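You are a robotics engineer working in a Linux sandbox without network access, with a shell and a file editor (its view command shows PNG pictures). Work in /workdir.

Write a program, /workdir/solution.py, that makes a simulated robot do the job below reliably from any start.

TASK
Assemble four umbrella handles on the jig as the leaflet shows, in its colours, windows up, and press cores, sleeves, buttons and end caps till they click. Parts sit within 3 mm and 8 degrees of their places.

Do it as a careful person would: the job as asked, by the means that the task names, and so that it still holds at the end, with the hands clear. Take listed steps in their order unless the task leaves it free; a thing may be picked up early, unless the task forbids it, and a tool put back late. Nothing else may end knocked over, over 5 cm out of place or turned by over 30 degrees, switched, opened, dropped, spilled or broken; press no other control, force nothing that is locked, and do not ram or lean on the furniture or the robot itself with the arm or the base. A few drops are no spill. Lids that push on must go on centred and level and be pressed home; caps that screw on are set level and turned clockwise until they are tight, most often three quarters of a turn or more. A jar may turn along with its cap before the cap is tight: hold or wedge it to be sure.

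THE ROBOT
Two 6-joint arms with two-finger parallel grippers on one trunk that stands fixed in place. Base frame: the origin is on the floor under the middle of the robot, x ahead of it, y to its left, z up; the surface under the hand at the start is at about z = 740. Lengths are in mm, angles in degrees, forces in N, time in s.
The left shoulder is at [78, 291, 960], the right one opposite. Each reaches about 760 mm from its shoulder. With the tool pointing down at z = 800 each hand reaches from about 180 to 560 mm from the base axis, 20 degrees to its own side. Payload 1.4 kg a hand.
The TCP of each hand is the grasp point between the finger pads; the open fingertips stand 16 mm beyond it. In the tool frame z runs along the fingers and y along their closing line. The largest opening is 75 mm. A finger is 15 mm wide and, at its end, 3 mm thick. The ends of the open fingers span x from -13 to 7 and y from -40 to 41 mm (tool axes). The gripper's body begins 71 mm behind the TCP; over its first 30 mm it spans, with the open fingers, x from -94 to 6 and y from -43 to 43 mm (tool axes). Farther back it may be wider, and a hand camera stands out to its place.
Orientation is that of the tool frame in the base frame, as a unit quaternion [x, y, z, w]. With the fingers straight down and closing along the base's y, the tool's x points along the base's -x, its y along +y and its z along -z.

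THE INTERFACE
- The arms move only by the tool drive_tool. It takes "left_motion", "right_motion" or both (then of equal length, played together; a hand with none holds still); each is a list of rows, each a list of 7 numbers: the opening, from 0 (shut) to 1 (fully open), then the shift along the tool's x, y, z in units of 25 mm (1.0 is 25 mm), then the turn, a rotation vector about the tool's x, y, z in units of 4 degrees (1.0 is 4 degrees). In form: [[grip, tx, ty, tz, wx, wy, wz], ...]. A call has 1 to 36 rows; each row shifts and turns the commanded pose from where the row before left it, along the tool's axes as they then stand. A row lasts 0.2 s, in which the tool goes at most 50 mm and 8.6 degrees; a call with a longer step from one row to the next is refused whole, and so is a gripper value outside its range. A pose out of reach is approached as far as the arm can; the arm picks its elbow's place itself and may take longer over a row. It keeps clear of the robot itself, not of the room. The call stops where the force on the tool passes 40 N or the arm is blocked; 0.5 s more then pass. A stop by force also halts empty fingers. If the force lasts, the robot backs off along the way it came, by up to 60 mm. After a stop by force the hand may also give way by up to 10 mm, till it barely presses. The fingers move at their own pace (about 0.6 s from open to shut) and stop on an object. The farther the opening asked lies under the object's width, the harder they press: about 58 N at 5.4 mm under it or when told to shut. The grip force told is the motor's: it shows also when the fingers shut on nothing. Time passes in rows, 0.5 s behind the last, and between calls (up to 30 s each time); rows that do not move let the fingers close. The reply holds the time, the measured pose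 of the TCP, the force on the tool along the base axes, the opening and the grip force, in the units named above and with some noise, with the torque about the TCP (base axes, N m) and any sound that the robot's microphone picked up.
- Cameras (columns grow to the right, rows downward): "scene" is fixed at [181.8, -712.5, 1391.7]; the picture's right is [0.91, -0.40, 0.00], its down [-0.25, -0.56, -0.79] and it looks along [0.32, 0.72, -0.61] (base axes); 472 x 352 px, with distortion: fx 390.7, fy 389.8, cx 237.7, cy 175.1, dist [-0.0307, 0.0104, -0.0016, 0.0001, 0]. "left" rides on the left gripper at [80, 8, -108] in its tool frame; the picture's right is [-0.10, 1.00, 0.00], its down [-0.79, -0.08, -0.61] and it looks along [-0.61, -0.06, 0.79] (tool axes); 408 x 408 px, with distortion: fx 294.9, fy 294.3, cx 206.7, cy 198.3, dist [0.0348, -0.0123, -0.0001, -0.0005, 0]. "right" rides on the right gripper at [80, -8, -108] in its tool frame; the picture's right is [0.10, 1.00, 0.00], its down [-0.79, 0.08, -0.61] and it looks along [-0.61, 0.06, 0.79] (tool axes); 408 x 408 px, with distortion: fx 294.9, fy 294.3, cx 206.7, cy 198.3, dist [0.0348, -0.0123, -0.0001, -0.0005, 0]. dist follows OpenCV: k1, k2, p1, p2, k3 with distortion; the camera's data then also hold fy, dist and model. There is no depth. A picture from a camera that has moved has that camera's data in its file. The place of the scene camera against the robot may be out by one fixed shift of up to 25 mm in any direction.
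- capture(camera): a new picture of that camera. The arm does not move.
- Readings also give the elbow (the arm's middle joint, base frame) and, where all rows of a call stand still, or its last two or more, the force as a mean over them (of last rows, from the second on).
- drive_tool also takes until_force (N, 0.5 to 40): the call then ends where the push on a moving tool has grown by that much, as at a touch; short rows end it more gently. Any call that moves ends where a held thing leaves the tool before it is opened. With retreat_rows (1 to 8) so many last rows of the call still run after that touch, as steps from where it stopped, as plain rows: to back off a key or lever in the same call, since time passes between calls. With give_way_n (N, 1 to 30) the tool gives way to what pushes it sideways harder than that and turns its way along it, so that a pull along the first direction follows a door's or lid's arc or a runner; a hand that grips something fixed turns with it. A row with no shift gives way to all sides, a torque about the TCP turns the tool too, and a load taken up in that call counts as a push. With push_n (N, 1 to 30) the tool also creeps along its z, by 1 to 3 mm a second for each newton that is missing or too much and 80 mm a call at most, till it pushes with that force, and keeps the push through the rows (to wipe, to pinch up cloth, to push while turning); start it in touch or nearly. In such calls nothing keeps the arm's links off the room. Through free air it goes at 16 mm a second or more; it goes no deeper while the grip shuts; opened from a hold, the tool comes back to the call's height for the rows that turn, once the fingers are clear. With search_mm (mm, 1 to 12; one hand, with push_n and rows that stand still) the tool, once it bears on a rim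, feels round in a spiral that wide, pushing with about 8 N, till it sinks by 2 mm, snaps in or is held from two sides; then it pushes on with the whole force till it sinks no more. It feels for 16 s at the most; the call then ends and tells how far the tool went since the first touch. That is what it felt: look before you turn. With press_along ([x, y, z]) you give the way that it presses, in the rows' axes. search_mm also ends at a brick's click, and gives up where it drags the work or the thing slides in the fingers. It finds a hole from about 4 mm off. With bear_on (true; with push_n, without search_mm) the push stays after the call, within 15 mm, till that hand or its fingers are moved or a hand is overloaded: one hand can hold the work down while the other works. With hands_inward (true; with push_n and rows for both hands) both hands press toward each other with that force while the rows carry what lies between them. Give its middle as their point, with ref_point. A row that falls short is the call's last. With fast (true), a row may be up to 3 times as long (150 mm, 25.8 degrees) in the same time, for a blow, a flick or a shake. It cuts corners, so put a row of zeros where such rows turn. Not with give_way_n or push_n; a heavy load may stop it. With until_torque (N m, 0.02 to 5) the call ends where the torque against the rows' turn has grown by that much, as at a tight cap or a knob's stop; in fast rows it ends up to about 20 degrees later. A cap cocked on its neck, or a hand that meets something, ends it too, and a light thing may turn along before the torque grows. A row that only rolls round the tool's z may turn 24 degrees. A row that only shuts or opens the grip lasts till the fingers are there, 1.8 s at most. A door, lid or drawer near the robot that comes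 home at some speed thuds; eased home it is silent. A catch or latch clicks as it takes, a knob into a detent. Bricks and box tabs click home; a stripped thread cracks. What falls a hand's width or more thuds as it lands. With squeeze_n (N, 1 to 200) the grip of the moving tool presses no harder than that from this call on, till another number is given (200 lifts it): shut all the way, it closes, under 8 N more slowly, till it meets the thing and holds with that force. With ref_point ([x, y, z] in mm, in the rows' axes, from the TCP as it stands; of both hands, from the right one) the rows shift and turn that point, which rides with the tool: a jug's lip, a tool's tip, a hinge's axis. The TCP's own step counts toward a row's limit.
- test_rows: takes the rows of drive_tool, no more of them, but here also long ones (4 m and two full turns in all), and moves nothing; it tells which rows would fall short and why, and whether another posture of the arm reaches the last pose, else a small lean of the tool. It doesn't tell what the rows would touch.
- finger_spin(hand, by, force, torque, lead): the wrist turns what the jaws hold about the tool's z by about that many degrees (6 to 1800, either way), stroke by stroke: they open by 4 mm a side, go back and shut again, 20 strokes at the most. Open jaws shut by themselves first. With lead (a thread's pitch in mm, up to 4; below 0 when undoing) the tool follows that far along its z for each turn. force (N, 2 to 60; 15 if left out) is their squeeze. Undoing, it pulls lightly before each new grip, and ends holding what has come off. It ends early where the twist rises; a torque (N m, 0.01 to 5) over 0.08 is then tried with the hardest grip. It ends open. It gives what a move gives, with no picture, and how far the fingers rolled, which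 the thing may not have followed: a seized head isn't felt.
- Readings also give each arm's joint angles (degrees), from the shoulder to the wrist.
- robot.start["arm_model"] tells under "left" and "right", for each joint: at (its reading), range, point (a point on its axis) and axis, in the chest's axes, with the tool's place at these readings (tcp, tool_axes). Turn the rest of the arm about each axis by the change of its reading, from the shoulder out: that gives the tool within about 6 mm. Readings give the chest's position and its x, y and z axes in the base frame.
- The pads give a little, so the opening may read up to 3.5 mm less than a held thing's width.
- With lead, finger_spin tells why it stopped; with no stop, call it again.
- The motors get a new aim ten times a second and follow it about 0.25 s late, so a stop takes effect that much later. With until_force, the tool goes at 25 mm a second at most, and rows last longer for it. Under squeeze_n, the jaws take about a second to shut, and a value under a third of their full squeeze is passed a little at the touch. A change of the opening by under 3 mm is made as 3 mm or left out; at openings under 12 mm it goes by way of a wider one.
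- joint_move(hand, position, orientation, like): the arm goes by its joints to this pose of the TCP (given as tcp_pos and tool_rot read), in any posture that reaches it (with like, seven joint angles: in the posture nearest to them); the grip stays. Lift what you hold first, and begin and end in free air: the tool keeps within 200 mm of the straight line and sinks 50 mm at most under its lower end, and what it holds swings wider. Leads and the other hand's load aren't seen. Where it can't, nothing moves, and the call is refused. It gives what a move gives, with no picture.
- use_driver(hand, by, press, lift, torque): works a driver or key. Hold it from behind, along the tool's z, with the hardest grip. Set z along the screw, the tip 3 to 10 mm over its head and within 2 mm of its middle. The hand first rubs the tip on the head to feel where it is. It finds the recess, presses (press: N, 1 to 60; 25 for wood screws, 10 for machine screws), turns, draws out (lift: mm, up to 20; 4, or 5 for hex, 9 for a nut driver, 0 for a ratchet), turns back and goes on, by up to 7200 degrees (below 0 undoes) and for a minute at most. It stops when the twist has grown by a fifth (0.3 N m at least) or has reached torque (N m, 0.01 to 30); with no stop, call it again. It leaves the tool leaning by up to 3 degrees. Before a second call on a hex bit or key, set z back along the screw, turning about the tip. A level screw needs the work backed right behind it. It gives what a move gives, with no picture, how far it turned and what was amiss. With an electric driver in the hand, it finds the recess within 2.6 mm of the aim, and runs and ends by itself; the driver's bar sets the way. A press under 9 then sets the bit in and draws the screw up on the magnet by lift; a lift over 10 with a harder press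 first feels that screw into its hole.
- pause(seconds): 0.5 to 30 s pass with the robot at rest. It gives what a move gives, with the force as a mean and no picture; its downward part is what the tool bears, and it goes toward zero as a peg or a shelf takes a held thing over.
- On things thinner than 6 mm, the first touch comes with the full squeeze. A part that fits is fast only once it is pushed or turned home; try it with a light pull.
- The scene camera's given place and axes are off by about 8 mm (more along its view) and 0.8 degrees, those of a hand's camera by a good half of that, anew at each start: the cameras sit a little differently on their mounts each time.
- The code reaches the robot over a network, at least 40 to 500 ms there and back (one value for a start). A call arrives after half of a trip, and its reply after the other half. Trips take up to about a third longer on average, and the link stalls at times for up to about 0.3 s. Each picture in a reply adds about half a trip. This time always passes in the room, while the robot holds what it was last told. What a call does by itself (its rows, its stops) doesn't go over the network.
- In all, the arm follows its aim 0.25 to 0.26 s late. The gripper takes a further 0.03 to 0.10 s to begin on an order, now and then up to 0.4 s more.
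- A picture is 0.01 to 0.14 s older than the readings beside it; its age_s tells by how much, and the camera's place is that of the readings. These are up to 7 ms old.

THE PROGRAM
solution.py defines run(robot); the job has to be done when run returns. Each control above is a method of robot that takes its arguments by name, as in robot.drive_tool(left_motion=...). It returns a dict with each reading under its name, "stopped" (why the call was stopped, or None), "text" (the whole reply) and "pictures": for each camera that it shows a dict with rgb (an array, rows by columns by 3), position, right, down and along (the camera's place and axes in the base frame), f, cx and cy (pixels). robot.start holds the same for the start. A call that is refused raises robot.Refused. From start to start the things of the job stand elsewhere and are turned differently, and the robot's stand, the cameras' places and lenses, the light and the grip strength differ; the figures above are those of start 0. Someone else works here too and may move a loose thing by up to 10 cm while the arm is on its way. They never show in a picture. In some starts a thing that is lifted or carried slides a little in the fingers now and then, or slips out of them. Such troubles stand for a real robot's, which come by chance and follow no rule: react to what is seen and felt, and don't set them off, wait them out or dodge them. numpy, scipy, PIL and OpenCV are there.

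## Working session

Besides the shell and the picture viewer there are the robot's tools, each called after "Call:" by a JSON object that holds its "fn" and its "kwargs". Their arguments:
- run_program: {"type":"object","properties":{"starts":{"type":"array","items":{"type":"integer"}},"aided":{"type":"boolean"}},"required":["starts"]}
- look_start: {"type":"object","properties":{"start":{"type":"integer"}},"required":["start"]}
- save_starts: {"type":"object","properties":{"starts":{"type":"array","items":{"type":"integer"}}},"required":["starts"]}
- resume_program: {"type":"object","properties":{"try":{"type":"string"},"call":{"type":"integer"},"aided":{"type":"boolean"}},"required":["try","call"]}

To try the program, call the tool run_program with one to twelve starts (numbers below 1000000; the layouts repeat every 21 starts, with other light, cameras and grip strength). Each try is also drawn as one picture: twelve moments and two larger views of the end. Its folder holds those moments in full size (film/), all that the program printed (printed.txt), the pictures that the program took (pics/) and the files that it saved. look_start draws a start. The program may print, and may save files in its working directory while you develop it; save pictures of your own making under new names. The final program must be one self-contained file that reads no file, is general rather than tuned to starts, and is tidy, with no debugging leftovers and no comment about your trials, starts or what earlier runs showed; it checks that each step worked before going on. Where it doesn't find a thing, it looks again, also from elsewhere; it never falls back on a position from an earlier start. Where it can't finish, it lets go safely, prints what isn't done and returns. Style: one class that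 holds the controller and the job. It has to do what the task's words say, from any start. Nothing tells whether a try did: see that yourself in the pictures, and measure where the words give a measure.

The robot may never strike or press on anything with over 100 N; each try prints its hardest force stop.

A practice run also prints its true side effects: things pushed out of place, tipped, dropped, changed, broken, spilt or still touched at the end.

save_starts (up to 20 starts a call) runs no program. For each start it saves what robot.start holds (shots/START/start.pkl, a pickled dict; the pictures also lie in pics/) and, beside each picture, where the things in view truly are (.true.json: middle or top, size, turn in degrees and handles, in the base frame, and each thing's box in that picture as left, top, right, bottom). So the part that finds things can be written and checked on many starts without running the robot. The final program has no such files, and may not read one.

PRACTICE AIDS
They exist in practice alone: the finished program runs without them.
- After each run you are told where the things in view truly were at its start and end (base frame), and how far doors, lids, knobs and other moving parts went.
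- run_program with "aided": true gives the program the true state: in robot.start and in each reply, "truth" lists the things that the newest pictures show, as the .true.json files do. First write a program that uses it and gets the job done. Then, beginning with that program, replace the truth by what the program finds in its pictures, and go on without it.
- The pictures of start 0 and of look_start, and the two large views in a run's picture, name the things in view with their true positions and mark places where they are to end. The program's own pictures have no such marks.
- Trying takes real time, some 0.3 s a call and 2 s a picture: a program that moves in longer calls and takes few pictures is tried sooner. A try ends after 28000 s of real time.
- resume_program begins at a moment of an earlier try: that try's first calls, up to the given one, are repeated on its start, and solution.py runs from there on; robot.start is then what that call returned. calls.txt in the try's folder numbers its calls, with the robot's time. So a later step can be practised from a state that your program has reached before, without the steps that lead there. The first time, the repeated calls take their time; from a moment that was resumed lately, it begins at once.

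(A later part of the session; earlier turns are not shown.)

```bash
cd /workdir && wc -l src/*.py && cat src/h_handle.py
```

```text
   123 src/a_geom.py
   421 src/b_vision.py
   299 src/c_models.py
   357 src/d_job.py
   183 src/e_move.py
   302 src/f_find.py
   185 src/g_plan.py
   429 src/h_handle.py
   160 src/i_job.py
  2459 total

    # ------------------------------------------------------------------------------ taking and putting down

    def blockers(self, view, skip=None):
        """The planes of the held part and of the loose things near the camera, in its frame."""
        arm, planes = self.arms[view.hand], [np.zeros((0, 20, 4))]
        for thing in self.loose():
            pose = inv(arm.camera) @ arm.grip if thing is arm.held else inv(view.pose) @ thing.pose
            if thing is not skip and norm(pose[:3, 3]) < 260:
                planes.append(thing.kind.shape.planes @ inv(pose))
        return np.vstack(planes)

    def glance(self, hand):
        """A new picture, placed by the jig if that is in it."""
        view = self.look(hand)
        self.sight_jig(view, self.blockers(view))
        return view

    def locate(self, thing, view):
        """Corrects a thing's pose by a view, unless it is hidden or sunk in a handle; tells whether the view agrees."""
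        guess, doubt = inv(view.pose) @ thing.pose, thing.doubt + spread(.7, .3)
        blockers = self.surroundings(thing).planes @ shift(z=2.5) @ view.pose
        seen, unhidden = (len(visible(view, guess, thing.kind.shape, planes)[0]) for planes in (blockers, None))
        if seen < max(12, .55 * unhidden) or in_handle(thing):
            return True
        reach = min(30, 2.5 * np.sqrt(np.trace(doubt[:3, :3])) * view.lens['f'] / guess[2, 3])
        sharp = sharpen(view, *thing.kind.contrast)
        result = measure(sharp, thing.kind, thing.pose, doubt, blockers=blockers, reach=reach)
        if result.quality > .25:
            thing.pose, thing.doubt = result.place, result.doubt
        return result.quality > .25

    def feel_floor(self, thing, view):
        """Lowers the open fingers till they stand beside a flat part, which tells its height better than a picture."""
        self.move(view.hand, [shift(z=-13) @ self.tool(view.hand)], FEELING)
        rise = self.lowest(view.hand, self.tool(view.hand)) + thing.kind.rests[0][2, 3] - thing.pose[2, 3]
        sight = (thing.pose - view.pose)[:3, 3]
        if -5.5 < rise < 4:
            thing.pose = shift(*sight * rise / sight[2]) @ thing.pose

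    def note_grip(self, hand, thing, grasp):
        """Works out how a part sits in the fingers that have just shut on it and squared it."""
        arm = self.arms[hand]
        grip = inv(self.tool(hand)) @ thing.pose
        if thing.kind.round:
            axis = grip[:3, 0]
            correction = np.cross(axis, unit(axis * (1, 0, 1)))
            turns = np.diag([.7, 1., .7]) ** 2
        else:
            correction = np.cross(grip[:3, :3] @ grasp[:3, 1], (0, 1, 0))
            turns = np.diag([.8, 1.5, .8]) ** 2
        grip[:3, :3] = cv2.Rodrigues(correction)[0] @ grip[:3, :3]
        grip[1, 3] = inv(grasp)[1, 3]
        doubt, back = spread([1.2, .35, 1.2], 0), adjoint(frame(grip[:3, :3].T))
        doubt[3:, 3:] = turns
        arm.held, arm.grip, arm.grip_quality = thing, grip, .8
        arm.first_grip, arm.grip_doubt = grip, back @ doubt @ back.T

    def check_grip(self, view):
        """Corrects where the held part sits in the fingers."""
        arm = self.arms[view.hand]
        if arm.gap < 4:
            raise RuntimeError('the %s has slipped out of the fingers' % arm.held.kind.name)
        kind, guess, start = arm.held.kind, inv(arm.camera) @ arm.first_grip, inv(arm.camera) @ arm.grip
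        sharp = sharpen(view, *kind.contrast)
        result = fit(sharp, kind.shape, guess, arm.grip_doubt, widths=(2.5, 2, 1.4, 1, 1), start=start)
        if result.quality < .8 * arm.grip_quality:
            result = self.check_slide(arm, sharp, result)
        arm.grip, arm.grip_quality = arm.camera @ result.pose, (arm.grip_quality + result.quality) / 2
        if kind.keyed and arm.grip[2, 0] < .63:
            self.check_roll(arm, sharp)

    @staticmethod
    def check_slide(arm, view, result):
        """The fit of a held part as slid in the fingers, if that is clearly better than a given one.

        A small part's distance and tilt don't show in a picture, so it is only shifted across the line of sight.
        """
        kind, guess, back = arm.held.kind, inv(arm.camera) @ arm.first_grip, adjoint(frame(arm.grip[:3, :3].T))
        across = np.r_[np.cross(unit((arm.grip - arm.camera)[:3, 3]), (0, 3.5, 0)), 0, 0, 0]
        slack = spread([3.5, .7, 3.5], [2, 7, 2]) if kind.round else spread([.5, .1, .5], 1) + np.outer(across, across)
        doubt = back @ slack @ back.T + arm.grip_doubt / 4
        starts = [guess @ turn('y', tilt) for tilt in ((0, -8, 8) if kind.keyed else [0])]
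        fits = [fit(view, kind.shape, guess, doubt, reach=16, widths=(4, 3, 2, 1.4, 1, 1), start=start)
                for start in starts]
        slid = max(fits, key=lambda option: option.support)
        before, after = (coloured(view, option.pose, kind.patch, arm.held.colour) for option in (result, slid))
        boxes = [np.sort(project(view.lens, apply(option.pose, np.vstack(kind.shape.solids))), axis=0)[[0, -1]]
                 for option in (result, slid)]
        better = slid.quality > result.quality + .12 and slid.support > result.support and after > before - .02
        if not better or np.abs(boxes[1] - boxes[0]).max() < 2:
            return result
        arm.first_grip, arm.grip_doubt = arm.camera @ slid.pose, arm.grip_doubt + spread(.5, .5) * kind.round
        return slid

    @staticmethod
    def check_roll(arm, view):
        """Corrects the roll of a held core or sleeve if its slot or window clearly shows elsewhere than it should."""
        rolls = np.arange(-54, 55, 3)
        scores = mark_scores(view, arm.held.kind.shape, inv(arm.camera) @ arm.grip, rolls)
        best = np.argmax(np.where(np.abs(rolls) < 10, 1.3 * scores + 4, scores))
        if scores[best] > 1.3 * scores[rolls == 0].max(initial=0) + 4:
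            roll = turn('x', rolls[best])
            arm.grip, arm.first_grip, arm.held.pose = arm.grip @ roll, arm.first_grip @ roll, arm.held.pose @ roll

    def pick(self, thing, plan, exact):
        """Takes a part; for an exact grasp the fingers have to find it as wide as it should be."""
        hand, arm, back = plan.hand, self.arms[plan.hand], adjoint(inv(plan.symmetry))
        thing.pose, thing.doubt = plan.start, back @ thing.doubt @ back.T
        self.failures.append(plan.start @ plan.grasp)
        self.make_room(hand)
        (near, above), wide = self.raised(hand, plan.start @ plan.grasp, 22, 55), min(75, plan.width + 30)
        arm.opening = wide if self.crowding(hand, near[None], wide, self.surroundings(thing))[0] < .5 else plan.opening
        self.travel(hand, above)
        for height, opening, pace in ((26, arm.opening, .4), (4, plan.opening, .2)):
            if not self.locate(thing, self.glance(hand)):
                raise RuntimeError('the %s is not where it was seen' % thing.kind.name)
            arm.opening = opening
            self.move(hand, self.raised(hand, thing.pose @ plan.grasp, height), pace)
        view = self.glance(hand)
        self.locate(thing, view)
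        if exact and thing.kind.name == 'button':
            self.feel_floor(thing, view)
        hover = np.clip(underside(thing) + 3 - self.lowest(hand, thing.pose @ plan.grasp), 0, 4)
        if self.settle(hand, *self.raised(hand, thing.pose @ plan.grasp, hover), (1.2, 1, .8, 2.5, 2.5, 2.5)) > 7:
            raise RuntimeError('the fingers do not get round the ' + thing.kind.name)
        if hover > .7:
            self.move(hand, self.raised(hand, self.tool(hand), -hover), FEELING)
        gap = self.set_fingers(hand, 0)
        if gap < 4 or exact and not -3.5 < gap - plan.width < 1.2:
            self.set_fingers(hand, plan.opening)
            raise RuntimeError('the fingers missed the ' + thing.kind.name)
        self.note_grip(hand, thing, plan.grasp)
        self.move(hand, [shift(z=7) @ self.tool(hand), *self.raised(hand, self.tool(hand), 35)], .3)
        self.check_grip(self.look(hand))
        self.failures.pop()

    def let_go(self, hand):
        """Opens the fingers a little and lifts them off the part."""
        arm = self.arms[hand]
        thing, arm.held = arm.held, None
        thing.pose = self.tool(hand) @ arm.grip
        self.drive({hand: [(self.neutral(hand), 1.)]})
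        self.set_fingers(hand, arm.gap + 9)
        arm.opening += 8 * thing.kind.round
        self.move(hand, self.raised(hand, self.tool(hand), 30), .3)

    def put_down(self, hand, targets, extra):
        """Puts the held part down at the best of some poses, or else where it came from."""
        arm = self.arms[hand]
        scene, poses = self.surroundings(arm.held), np.vstack([targets, [arm.held.pose]]) @ inv(arm.grip)
        costs = np.r_[self.awkwardness(hand, poses[:-1]) + extra, 50]
        best = np.argsort(costs)[:15]
        crowding = np.minimum(self.crowding(hand, shift(z=1) @ poses[best], arm.gap + 9, scene), 15)
        goal = poses[best[np.argmin(costs[best] + crowding)]]
        self.travel(hand, shift(z=20) @ goal)
        self.move(hand, [shift(z=6) @ goal], .2)
        self.settle(hand, shift(z=5) @ goal, (3, 3, 3, 3, 3, 4), tries=2)
        self.move(hand, [shift(z=-4) @ goal], FEELING)
        thing = arm.held
        self.let_go(hand)
        if not thing.kind.round:
            thing.pose = settled(thing)

    def drag_out(self, thing, length):
        """Sets the shut fingertips on a low part that lies too near the jig's wall or handles, and drags it along x."""
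        place, scene = thing.pose[:3, 3] + (1, 0, thing.pose[2, 3] - underside(thing) - 4), self.surroundings(thing)
        poses = np.array([tips_on(lean, place) for lean in LEANS])
        costs = np.array([self.awkwardness(hand, poses) + self.crowding(hand, poses, 0, scene) for hand in HANDS])
        if np.isinf(costs.min()):
            raise RuntimeError('no hand can get at the ' + thing.kind.name)
        hand, pose = HANDS[costs.min(1).argmin()], poses[costs.min(0).argmin()]
        self.make_room(hand)
        self.arms[hand].opening = 0.
        above, near = self.raised(hand, pose, 55, 10)
        self.travel(hand, above)
        self.glance(hand)
        self.move(hand, [near], .2)
        self.settle(hand, near, (1.5, 1.5, 1.5, 3, 3, 3), tries=3)
        end = tips_on(turn('y', -10 * (length > 0)) @ pose, place + (length, 0, -12))
        self.move(hand, [pose, shift(z=-10) @ pose, end], FEELING)
        thing.pose, thing.score = shift(.75 * length) @ thing.pose, 0.
        self.move(hand, self.raised(hand, self.tool(hand), 20, 55), .3)

    # ------------------------------------------------------------------------------ fitting

    def sight(self, hand):
        """Measures the held part and the jig in one picture."""
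        view = self.look(hand)
        self.check_grip(view)
        self.sight_jig(view, self.blockers(view))
        if abs(self.arms[hand].grip[1, 2]) > .62:
            raise RuntimeError('the %s has rolled in the fingers' % self.arms[hand].held.kind.name)

    def offset(self, hand, slot):
        """How far the held part's nose is before its place at the seat, and how far to each side."""
        arm = self.arms[hand]
        kind, nose = arm.held.kind, arm.held.kind.way * arm.held.kind.nose
        miss = apply(inv(self.seat(kind, slot)) @ self.tool(hand) @ arm.grip, nose) - nose
        return -miss @ kind.way, miss[kind.way == 0]

    def aim(self, hand, slot, back, aside=(0, 0)):
        """The tool's pose that has the held part so far before its seat."""
        arm, place = self.arms[hand], np.zeros(3)
        place[arm.held.kind.way == 0] = aside
        return self.seat(arm.held.kind, slot, back) @ shift(*place) @ inv(arm.grip)

    def axes(self, kind):
        """The way a kind of part goes in, and the two directions across it."""
        return np.array([kind.way, *np.eye(3)[kind.way == 0]]) @ self.jig[:3, :3].T

    def slide(self, hand, slot, goal):
        """Moves the tool slowly toward a pose; gives how far before its seat the held part then is."""
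        self.move(hand, [goal], FEELING)
        return self.offset(hand, slot)[0]

    def tap(self, hand, slot):
        """Moves the held part straight on till a little beyond where it meets its mate."""
        kind = self.arms[hand].held.kind
        length = self.offset(hand, slot)[0] - kind.entry + 5
        return self.slide(hand, slot, shift(*self.axes(kind)[0] * length) @ self.tool(hand))

    def note_touch(self, hand, excess):
        """The held part touched so much too soon, most likely as it is farther from the camera than it looks."""
        arm = self.arms[hand]
        sight, way = unit((arm.grip - arm.camera)[:3, 3]), self.axes(arm.held.kind)[0] @ self.tool(hand)[:3, :3]
        doubt = np.outer(sight, sight) + .27 * np.eye(3)
        gain = doubt @ way / (way @ doubt @ way + .09)
        arm.first_grip = arm.grip = shift(*np.clip(excess, -3, 3) * gain) @ arm.grip
        arm.grip_doubt = spread(.15, .7)

    def enter(self, hand, slot, belief):
        """Feels the held part into its mate, each time where that is likeliest after the misses so far."""
        arm = self.arms[hand]
        kind = arm.held.kind

        def passes(aside):
            return 1 / (1 + (norm((ASIDES - aside[..., None, :]) / kind.play, axis=-1) / .9) ** 6)

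        nose, rim, drift = shift(*kind.way * kind.nose), kind.entry, np.array([.6 * (kind.name == 'catch'), 0])
        for attempt in range(12):
            aside = ASIDES[np.argmax(passes(ASIDES) @ belief)]
            self.move(hand, [self.aim(hand, slot, rim + 3, aside - drift)], .15)
            for _ in range(1 + (attempt == 0)):
                self.sight(hand)
                goal = self.aim(hand, slot, rim + 2, aside - drift)
                self.settle(hand, goal @ arm.grip @ nose, kind.tolerance, arm.grip @ nose, 4)
            if norm(self.offset(hand, slot)[1] - aside) > 10:
                break
            left = self.tap(hand, slot)
            touched = self.offset(hand, slot)[1]
            if kind.round:
                rim = np.clip(left, rim, kind.entry + 2.5)
            inside = max(kind.inside, rim - (1.9 if kind.name == 'button' else 3.2))
            if left > inside or kind.name == 'button':
                self.nudge(hand, self.axes(kind), 2.2, 1.3)
            if kind.round and inside < self.offset(hand, slot)[0] < rim - .8:
                self.nudge(hand, self.axes(kind), 4.5, 3)
            depth, place = self.offset(hand, slot)
            if depth < inside and (kind.round or norm(place) < 4.5):
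                return aside
            drift = np.clip(drift + .35 * (touched - aside), -3, 3)
            belief *= np.prod(1 - .5 * passes(np.array([touched, place])), axis=0)
            if kind.name == 'button':
                rim = np.clip(depth, rim, kind.entry + 2)
            if kind.name == 'catch' and attempt == 0:
                self.note_touch(hand, .8 * (left - kind.entry))
        raise RuntimeError('the %s does not go in' % kind.name)

    def advance(self, hand, slot, aside):
        """Slides the held part on, a sleeve riding high over the catch; tells whether it got to its seat."""
        kind, left, stalls = self.arms[hand].held.kind, self.offset(hand, slot)[0], 0
        while left > kind.short + 2.5 and stalls < (5 if left > kind.short + 4 else 1):
            place = aside + np.array([.8 * (0, 0, 1, -1, 0)[stalls], kind.lift * (1 + .6 * stalls) * (left > 4)])
            before, left = left, self.slide(hand, slot, self.aim(hand, slot, max(left - 8, kind.short - 2), place))
            if left > max(before - 2, kind.short + 2.5):
                self.nudge(hand, self.axes(kind), 2.5 + .5 * stalls, 1.5 + 1.5 * stalls)
                left = self.offset(hand, slot)[0]
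            if left > max(before - 1.5, kind.short + 2.5):
                stalls += 1
                if kind.lift and left > 4:
                    left = min(left, self.slide(hand, slot, self.aim(hand, slot, left + 3, place + (0, 1))))
        return left < kind.short + (6 if kind.round else 4.3)

    def press_harder(self, hand):
        """Takes a sleeve anew, the fingers leaning more along it to spare the wrist, and presses again.

        A core or cap would fall off if it were let go before it has clicked.
        """
        arm = self.arms[hand]
        kind, pose = arm.held.kind, self.tool(hand) @ arm.grip
        lean = np.degrees(np.arcsin(self.tool(hand)[:3, 2] @ pose[:3, 0]))
        pitches = np.arange(lean + 6, 57, 3)
        if kind.name != 'sleeve' or not len(pitches):
            return False
        pivot = self.tool(hand) @ inv(PAD)
        tools = np.array([pivot @ turn('y', lean - pitch) @ PAD for pitch in pitches])
        crowding = self.crowding(hand, tools, arm.gap + 12, self.surroundings(arm.held))
        costs = self.awkwardness(hand, tools) + crowding - pitches / 5
        if np.isinf(costs.min()):
            return False
        self.set_fingers(hand, arm.gap + 12)
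        self.move(hand, [tools[np.argmin(costs)]], .2)
        self.settle(hand, tools[np.argmin(costs)], (1.5, 1, 1.5, 3, 3, 3), tries=3)
        self.set_fingers(hand, 0)
        arm.first_grip = arm.grip = inv(self.tool(hand)) @ pose
        arm.grip_quality = 0.
        return self.press(hand, self.axes(kind))

    def mount(self, hand, slot):
        """Puts the held part in its place and sees that it is home."""
        thing = self.arms[hand].held
        kind, thing.clicks = thing.kind, self.clicks
        if np.isinf(self.awkwardness(hand, self.aim(hand, slot, kind.short)[None])[0]):
            raise RuntimeError('the %s sits askew in the fingers' % kind.name)
        self.travel(hand, shift(z=12) @ self.aim(hand, slot, kind.clear))
        self.sight(hand)
        if kind.round:
            self.move(hand, [self.aim(hand, slot, kind.clear)], .3)
        self.move(hand, [self.aim(hand, slot, kind.entry + 9, (-12 * (kind.name == 'button'), 0))], .25)
        self.sight(hand)
        belief = (1 + ((ASIDES - kind.aside) ** 2).sum(1) / 2) ** -2.5
        if kind.name == 'button':
            self.move(hand, [self.aim(hand, slot, kind.entry + 3, (-12, 0))], .2)
            self.note_touch(hand, self.tap(hand, slot) - kind.entry)
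            self.slide(hand, slot, shift(z=4) @ self.tool(hand))
        for _ in range(3):
            aside = self.enter(hand, slot, belief)
            if kind.name == 'button' or self.advance(hand, slot, aside):
                if not kind.round:
                    self.let_go(hand)
                    self.secure(hand, thing, slot)
                    return
                if self.clicks > thing.clicks or self.press(hand, self.axes(kind)) or self.press_harder(hand):
                    self.note_fitted(thing, slot)
                    self.let_go(hand)
                    return
        kind.tightness = 1.
        raise RuntimeError('the %s does not go home' % kind.name)

    def secure(self, hand, thing, slot):
        """Sees a catch or button home that was let go at its seat; tells whether it was there."""
        return (self.check_catch if thing.kind.name == 'catch' else self.press_button)(hand, thing, slot)

    def revisit(self, thing, slot):
        """Comes back to a catch or button that was last known at its seat; if it isn't there, it has fallen."""
        grasps = thing.kind.fitting
        poses = self.seat(thing.kind, slot, thing.kind.short) @ grasps.poses
        _, hand, number = min((cost, hand, number) for hand in HANDS
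                              for number, cost in enumerate(self.awkwardness(hand, poses) + grasps.costs))
        self.make_room(hand)
        self.arms[hand].opening = 40.
        self.travel(hand, shift(z=30) @ poses[number])
        if not self.secure(hand, thing, slot):
            thing.pose = fallen(thing.pose)

    def poke(self, hand, place):
        """Shuts the fingers and sets their tips on a place from above; gives how far above it they come to rest."""
        self.set_fingers(hand, 0)
        pose = tips_on(self.tool(hand), place)
        self.move(hand, [shift(z=5) @ pose], .25)
        self.settle(hand, shift(z=4) @ pose, (1.5, 1, 2, 4, 4, 6), tries=3)
        self.move(hand, [shift(z=-7 - (self.tool(hand) - pose)[2, 3]) @ self.tool(hand)], FEELING)
        return (self.tool(hand) - pose)[2, 3]

    def square_up(self, hand, seat):
        """Pinches a button that has just been pressed, as that leaves it and its catch leaning in their play."""
        pitch = np.degrees(np.arcsin(self.tool(hand)[:3, 2] @ seat[:3, 0]))
        pose = seat @ pinch(turn('y', -pitch) @ DOWN, np.array([.5, 0, 0]))
        self.move(hand, [shift(z=5) @ self.tool(hand), shift(z=10) @ pose], .2)
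        self.set_fingers(hand, 22)
        self.move(hand, [pose], .2)
        if self.settle(hand, pose, (1.2, .6, 1, 1.5, 3, 2), tries=3) < 3:
            self.set_fingers(hand, 0)
            self.nudge(hand, seat[:3, :3].T, 2, 0)
            self.drive({hand: [(self.neutral(hand), 1.)]})
            self.set_fingers(hand, 22)

    def press_button(self, hand, thing, slot):
        """Presses a button in its window with the fingertips till it clicks; tells whether they found it there.

        One that won't click is taken out.  Its faces look alike, so only this shows that it lies upside down.
        """
        for across in (2, 3):
            if self.clicks == thing.clicks:
                self.glance(hand)
                there = self.poke(hand, apply(self.seat(thing.kind, slot), (0, 0, 5.5))) > -3.5
                if there:
                    self.nudge(hand, self.axes(thing.kind), 4, across)
                    self.press(hand, self.axes(thing.kind))
                if self.clicks > thing.clicks:
                    self.square_up(hand, self.seat(thing.kind, slot))
                self.move(hand, self.raised(hand, self.tool(hand), 30), .3)
                self.set_fingers(hand, 40)
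                if not there:
                    return False
        if self.clicks > thing.clicks:
            self.note_fitted(thing, slot)
        else:
            thing.pose, thing.doubt, thing.sides = self.seat(thing.kind, slot) @ turn('x', 180), spread(1.5, 3), 2
            self.shift_aside(thing, slot)
        return True

    def check_catch(self, hand, thing, slot):
        """Looks whether a catch is in its slot; one that stands too high is tapped down, or else taken out."""
        for _ in range(3):
            view, seat = self.look(hand), self.seat(thing.kind, slot)
            self.sight_jig(view, thing.kind.shape.planes @ inv(inv(view.pose) @ seat))
            sharp, core = sharpen(view, *thing.kind.contrast), self.work.planes @ inv(inv(view.pose) @ self.jig)
            guesses = [inv(view.pose) @ self.seat(thing.kind, slot, height) for height in (0, 3, 6, 9, 12)]
            result = max((fit(sharp, thing.kind.shape, guess, spread([.5, .7, 1.5], 2), core) for guess in guesses),
                         key=lambda option: option.quality)
            if coloured(view, result.pose, thing.kind.patch[-1:], 'beige') < .25:
                return False
            thing.pose, thing.doubt = view.pose @ result.pose, spread(1.5, 3)
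            height = (inv(seat) @ thing.pose)[2, 3]
            if height < 2.5:
                self.note_fitted(thing, slot)
                return True
            self.poke(hand, apply(seat, (0, 0, height + 12)))
            for above, pace in ((10, FEELING), (42, .3)):
                self.move(hand, [tips_on(self.tool(hand), apply(seat, (0, 0, above)))], pace)
            self.set_fingers(hand, 40)
        return self.shift_aside(thing, slot)

    def note_fitted(self, thing, slot):
        """Makes a part a piece of the work on the jig."""
        thing.slot, model = slot, plain(thing.kind.shape.solids) if thing.kind.name == 'catch' else thing.kind.shape
        self.work = combine([(np.eye(4), self.work), (shift(y=PEGS[slot]) @ shift(*thing.kind.seat), model)])
```

```bash
cd /workdir && cat src/i_job.py
```

```text
    # ------------------------------------------------------------------------------ the job

    def shift_aside(self, thing, slot, direct=None):
        """Moves a thing to the bare table, unless taking it straight to the jig is easier; tells whether it did."""
        plan, targets, extra = self.plan_stopover(thing, slot)
        if direct and (plan is None or direct.cost < plan.cost + 4 + 5 * thing.moves):
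            return False
        x, y, _ = apply(inv(self.jig), thing.pose[:3, 3])
        cramped = -135 < x < 60 and abs(y) < 175 and not thing.kind.keyed and not in_handle(thing)
        if cramped and (plan is None or plan.cost > 14 and thing.kind.round or plan.cost > 26 and x > 17):
            self.drag_out(thing, 24 if x > 8 else -45)
        elif plan is None:
            raise RuntimeError('no hand can take the ' + thing.kind.name)
        else:
            self.pick(thing, plan, False)
            self.put_down(plan.hand, targets, extra)
            thing.moves += 1
        return True

    def give_back(self, hand):
        """Draws the held part out of its mate and puts it down; if it is gone, notes where to look for it."""
        arm = self.arms[hand]
        thing, slot = arm.held, min(range(4), key=lambda slot: norm(self.offset(hand, slot)[1]))
        left, aside = self.offset(hand, slot)
        at_seat = -10 < left < thing.kind.clear and norm(aside) < 35
        if self.set_fingers(hand, 0) < 4:
            pose, arm.held = self.tool(hand) @ arm.grip, None
            thing.pose = pose if at_seat else fallen(pose)
            if not thing.kind.round and norm(aside) < 35:
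                thing.pose = frame(pose[:3, :3], self.seat(thing.kind, slot)[:3, 3])
        else:
            way_out = self.axes(thing.kind)[0] * at_seat * (left - thing.kind.clear)
            with suppress(RuntimeError):
                self.move(hand, [shift(*way_out) @ self.tool(hand)], .2)
            if at_seat and thing.kind.upset:
                arm.grip, thing.pose = arm.grip @ turn('z', 180), thing.pose @ turn('z', 180)
            self.put_down(hand, *self.stopovers(thing, slot)[0])
        thing.kind.upset = thing.kind.name == 'cap'

    def recover(self):
        """Empties both hands and lifts them clear."""
        for hand, arm in self.arms.items():
            if arm.held:
                self.give_back(hand)
            self.lift_clear(hand)

    def release(self):
        """Lowers what a hand holds onto whatever is below it, and lets go of it there."""
        for hand, arm in self.arms.items():
            if arm.held:
                with suppress(*self.troubles):
                    self.move(hand, [shift(z=TABLE - self.lowest(hand, self.tool(hand))) @ self.tool(hand)], FEELING)
                with suppress(*self.troubles):
                    self.let_go(hand)

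    def persist(self, step, tries):
        """Repeats a step till it reports that it is done, recovering after each trouble; tells whether it got done."""
        for _ in range(tries):
            try:
                if step():
                    return True
            except self.troubles as trouble:
                print('Trying again:', trouble)
                for remedy in (self.recover, self.recover, self.recover, self.release):
                    with suppress(*self.troubles):
                        remedy()
                        break
        return False

    def complete(self):
        """Whether every part is on the jig or known to lie somewhere."""
        return not any(self.wanted(kind, colour) for kind in self.kinds.values() for colour in kind.colours)

    def find_all(self):
        """Surveys the table and looks closely at doubtful finds; tells whether nothing is missing."""
        self.survey()
        for thing in self.loose():
            if thing.score < .6:
                self.inspect(thing)
        return self.complete()

    def clear_jig(self):
        """Moves away the catches and buttons that the handles would cover or screen."""
        for thing in self.loose('catch') + self.loose('button'):
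            if self.in_the_way(thing.pose[:3, 3]):
                if not self.inspect(thing):
                    self.find_all()
                    return False
                if self.in_the_way(thing.pose[:3, 3]):
                    nearest = np.argmin(np.abs(PEGS - apply(inv(self.jig), thing.pose[:3, 3])[1]))
                    self.shift_aside(thing, nearest if thing.kind.name == 'catch' else BUTTONS.index(thing.colour))
        return not any(self.in_the_way(thing.pose[:3, 3]) for thing in self.loose('catch') + self.loose('button'))

    def fitted(self, kind, slot):
        return any(thing.kind is kind and thing.slot == slot for thing in self.things)

    def fit_part(self, kind, slot):
        """One go at getting a part onto the jig; tells whether it is there."""
        if self.fitted(kind, slot):
            return True
        target = self.seat(kind, slot, kind.short)[None]
        for thing in self.loose(kind.name, kind.colours[slot]):
            if not kind.round and norm((thing.pose - target[0])[:3, 3]) < 30:
                self.revisit(thing, slot)
                return self.fitted(kind, slot)
        if not self.loose(kind.name, kind.colours[slot]):
            self.survey()

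        def effort(thing):
            plan = self.plan(thing, kind.fitting, target)
            return plan.cost if plan else 50 + norm((thing.pose - target[0])[:3, 3])

        things, obstacles = self.loose(kind.name, kind.colours[slot]), self.obstacles(kind, slot, 2)
        thing = min([thing for thing in things if among(thing, obstacles)] or things, key=effort, default=None)
        obstacle = next((other for other in obstacles if other is not thing), None)
        if obstacle:
            obstacle.berth = kind.clear
            if self.inspect(obstacle):
                self.shift_aside(obstacle, obstacle.kind.colours.index(obstacle.colour))
        elif thing and self.inspect(thing):
            plan = self.plan(thing, kind.fitting, target)
            if plan and plan.cost < 4 or not self.shift_aside(thing, slot, plan):
                self.pick(thing, plan, True)
                self.mount(plan.hand, slot)
        return self.fitted(kind, slot)

    def fit_all(self, kind, slots):
        """Fits a kind of part to some handles, first where nothing lies near its way; gives those that have got it."""
        waiting = list(slots)
        while waiting:
            slot = min(waiting, key=lambda slot: len(self.obstacles(kind, slot, 20)))
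            waiting.remove(slot)
            self.persist(partial(self.fit_part, kind, slot), 24)
        return [slot for slot in slots if self.fitted(kind, slot)]

    def withdraw(self):
        """Takes both hands back to where they began, high over the table."""
        for hand in HANDS:
            self.park(hand)
        for hand, arm in self.arms.items():
            self.steer(hand, [arm.home], .5)
        return True

    def assemble(self):
        """Does each step of the leaflet for all four handles before the next, and says what is left undone."""
        self.persist(self.find_all, 5)
        slots = range(4) if self.things else []
        for kind in self.kinds.values():
            if kind.name in ('core', 'sleeve'):
                self.persist(self.clear_jig, 20)
            slots = self.fit_all(kind, slots)
        self.persist(self.withdraw, 3)
        missing = [f'{kind.name} of handle {slot + 1}'
                   for kind in self.kinds.values() for slot in range(4) if not self.fitted(kind, slot)]
        print('Not done: ' + ', '.join(missing) if missing else 'All four handles are assembled.')


def run(robot):
    Assembler(robot).assemble()
```

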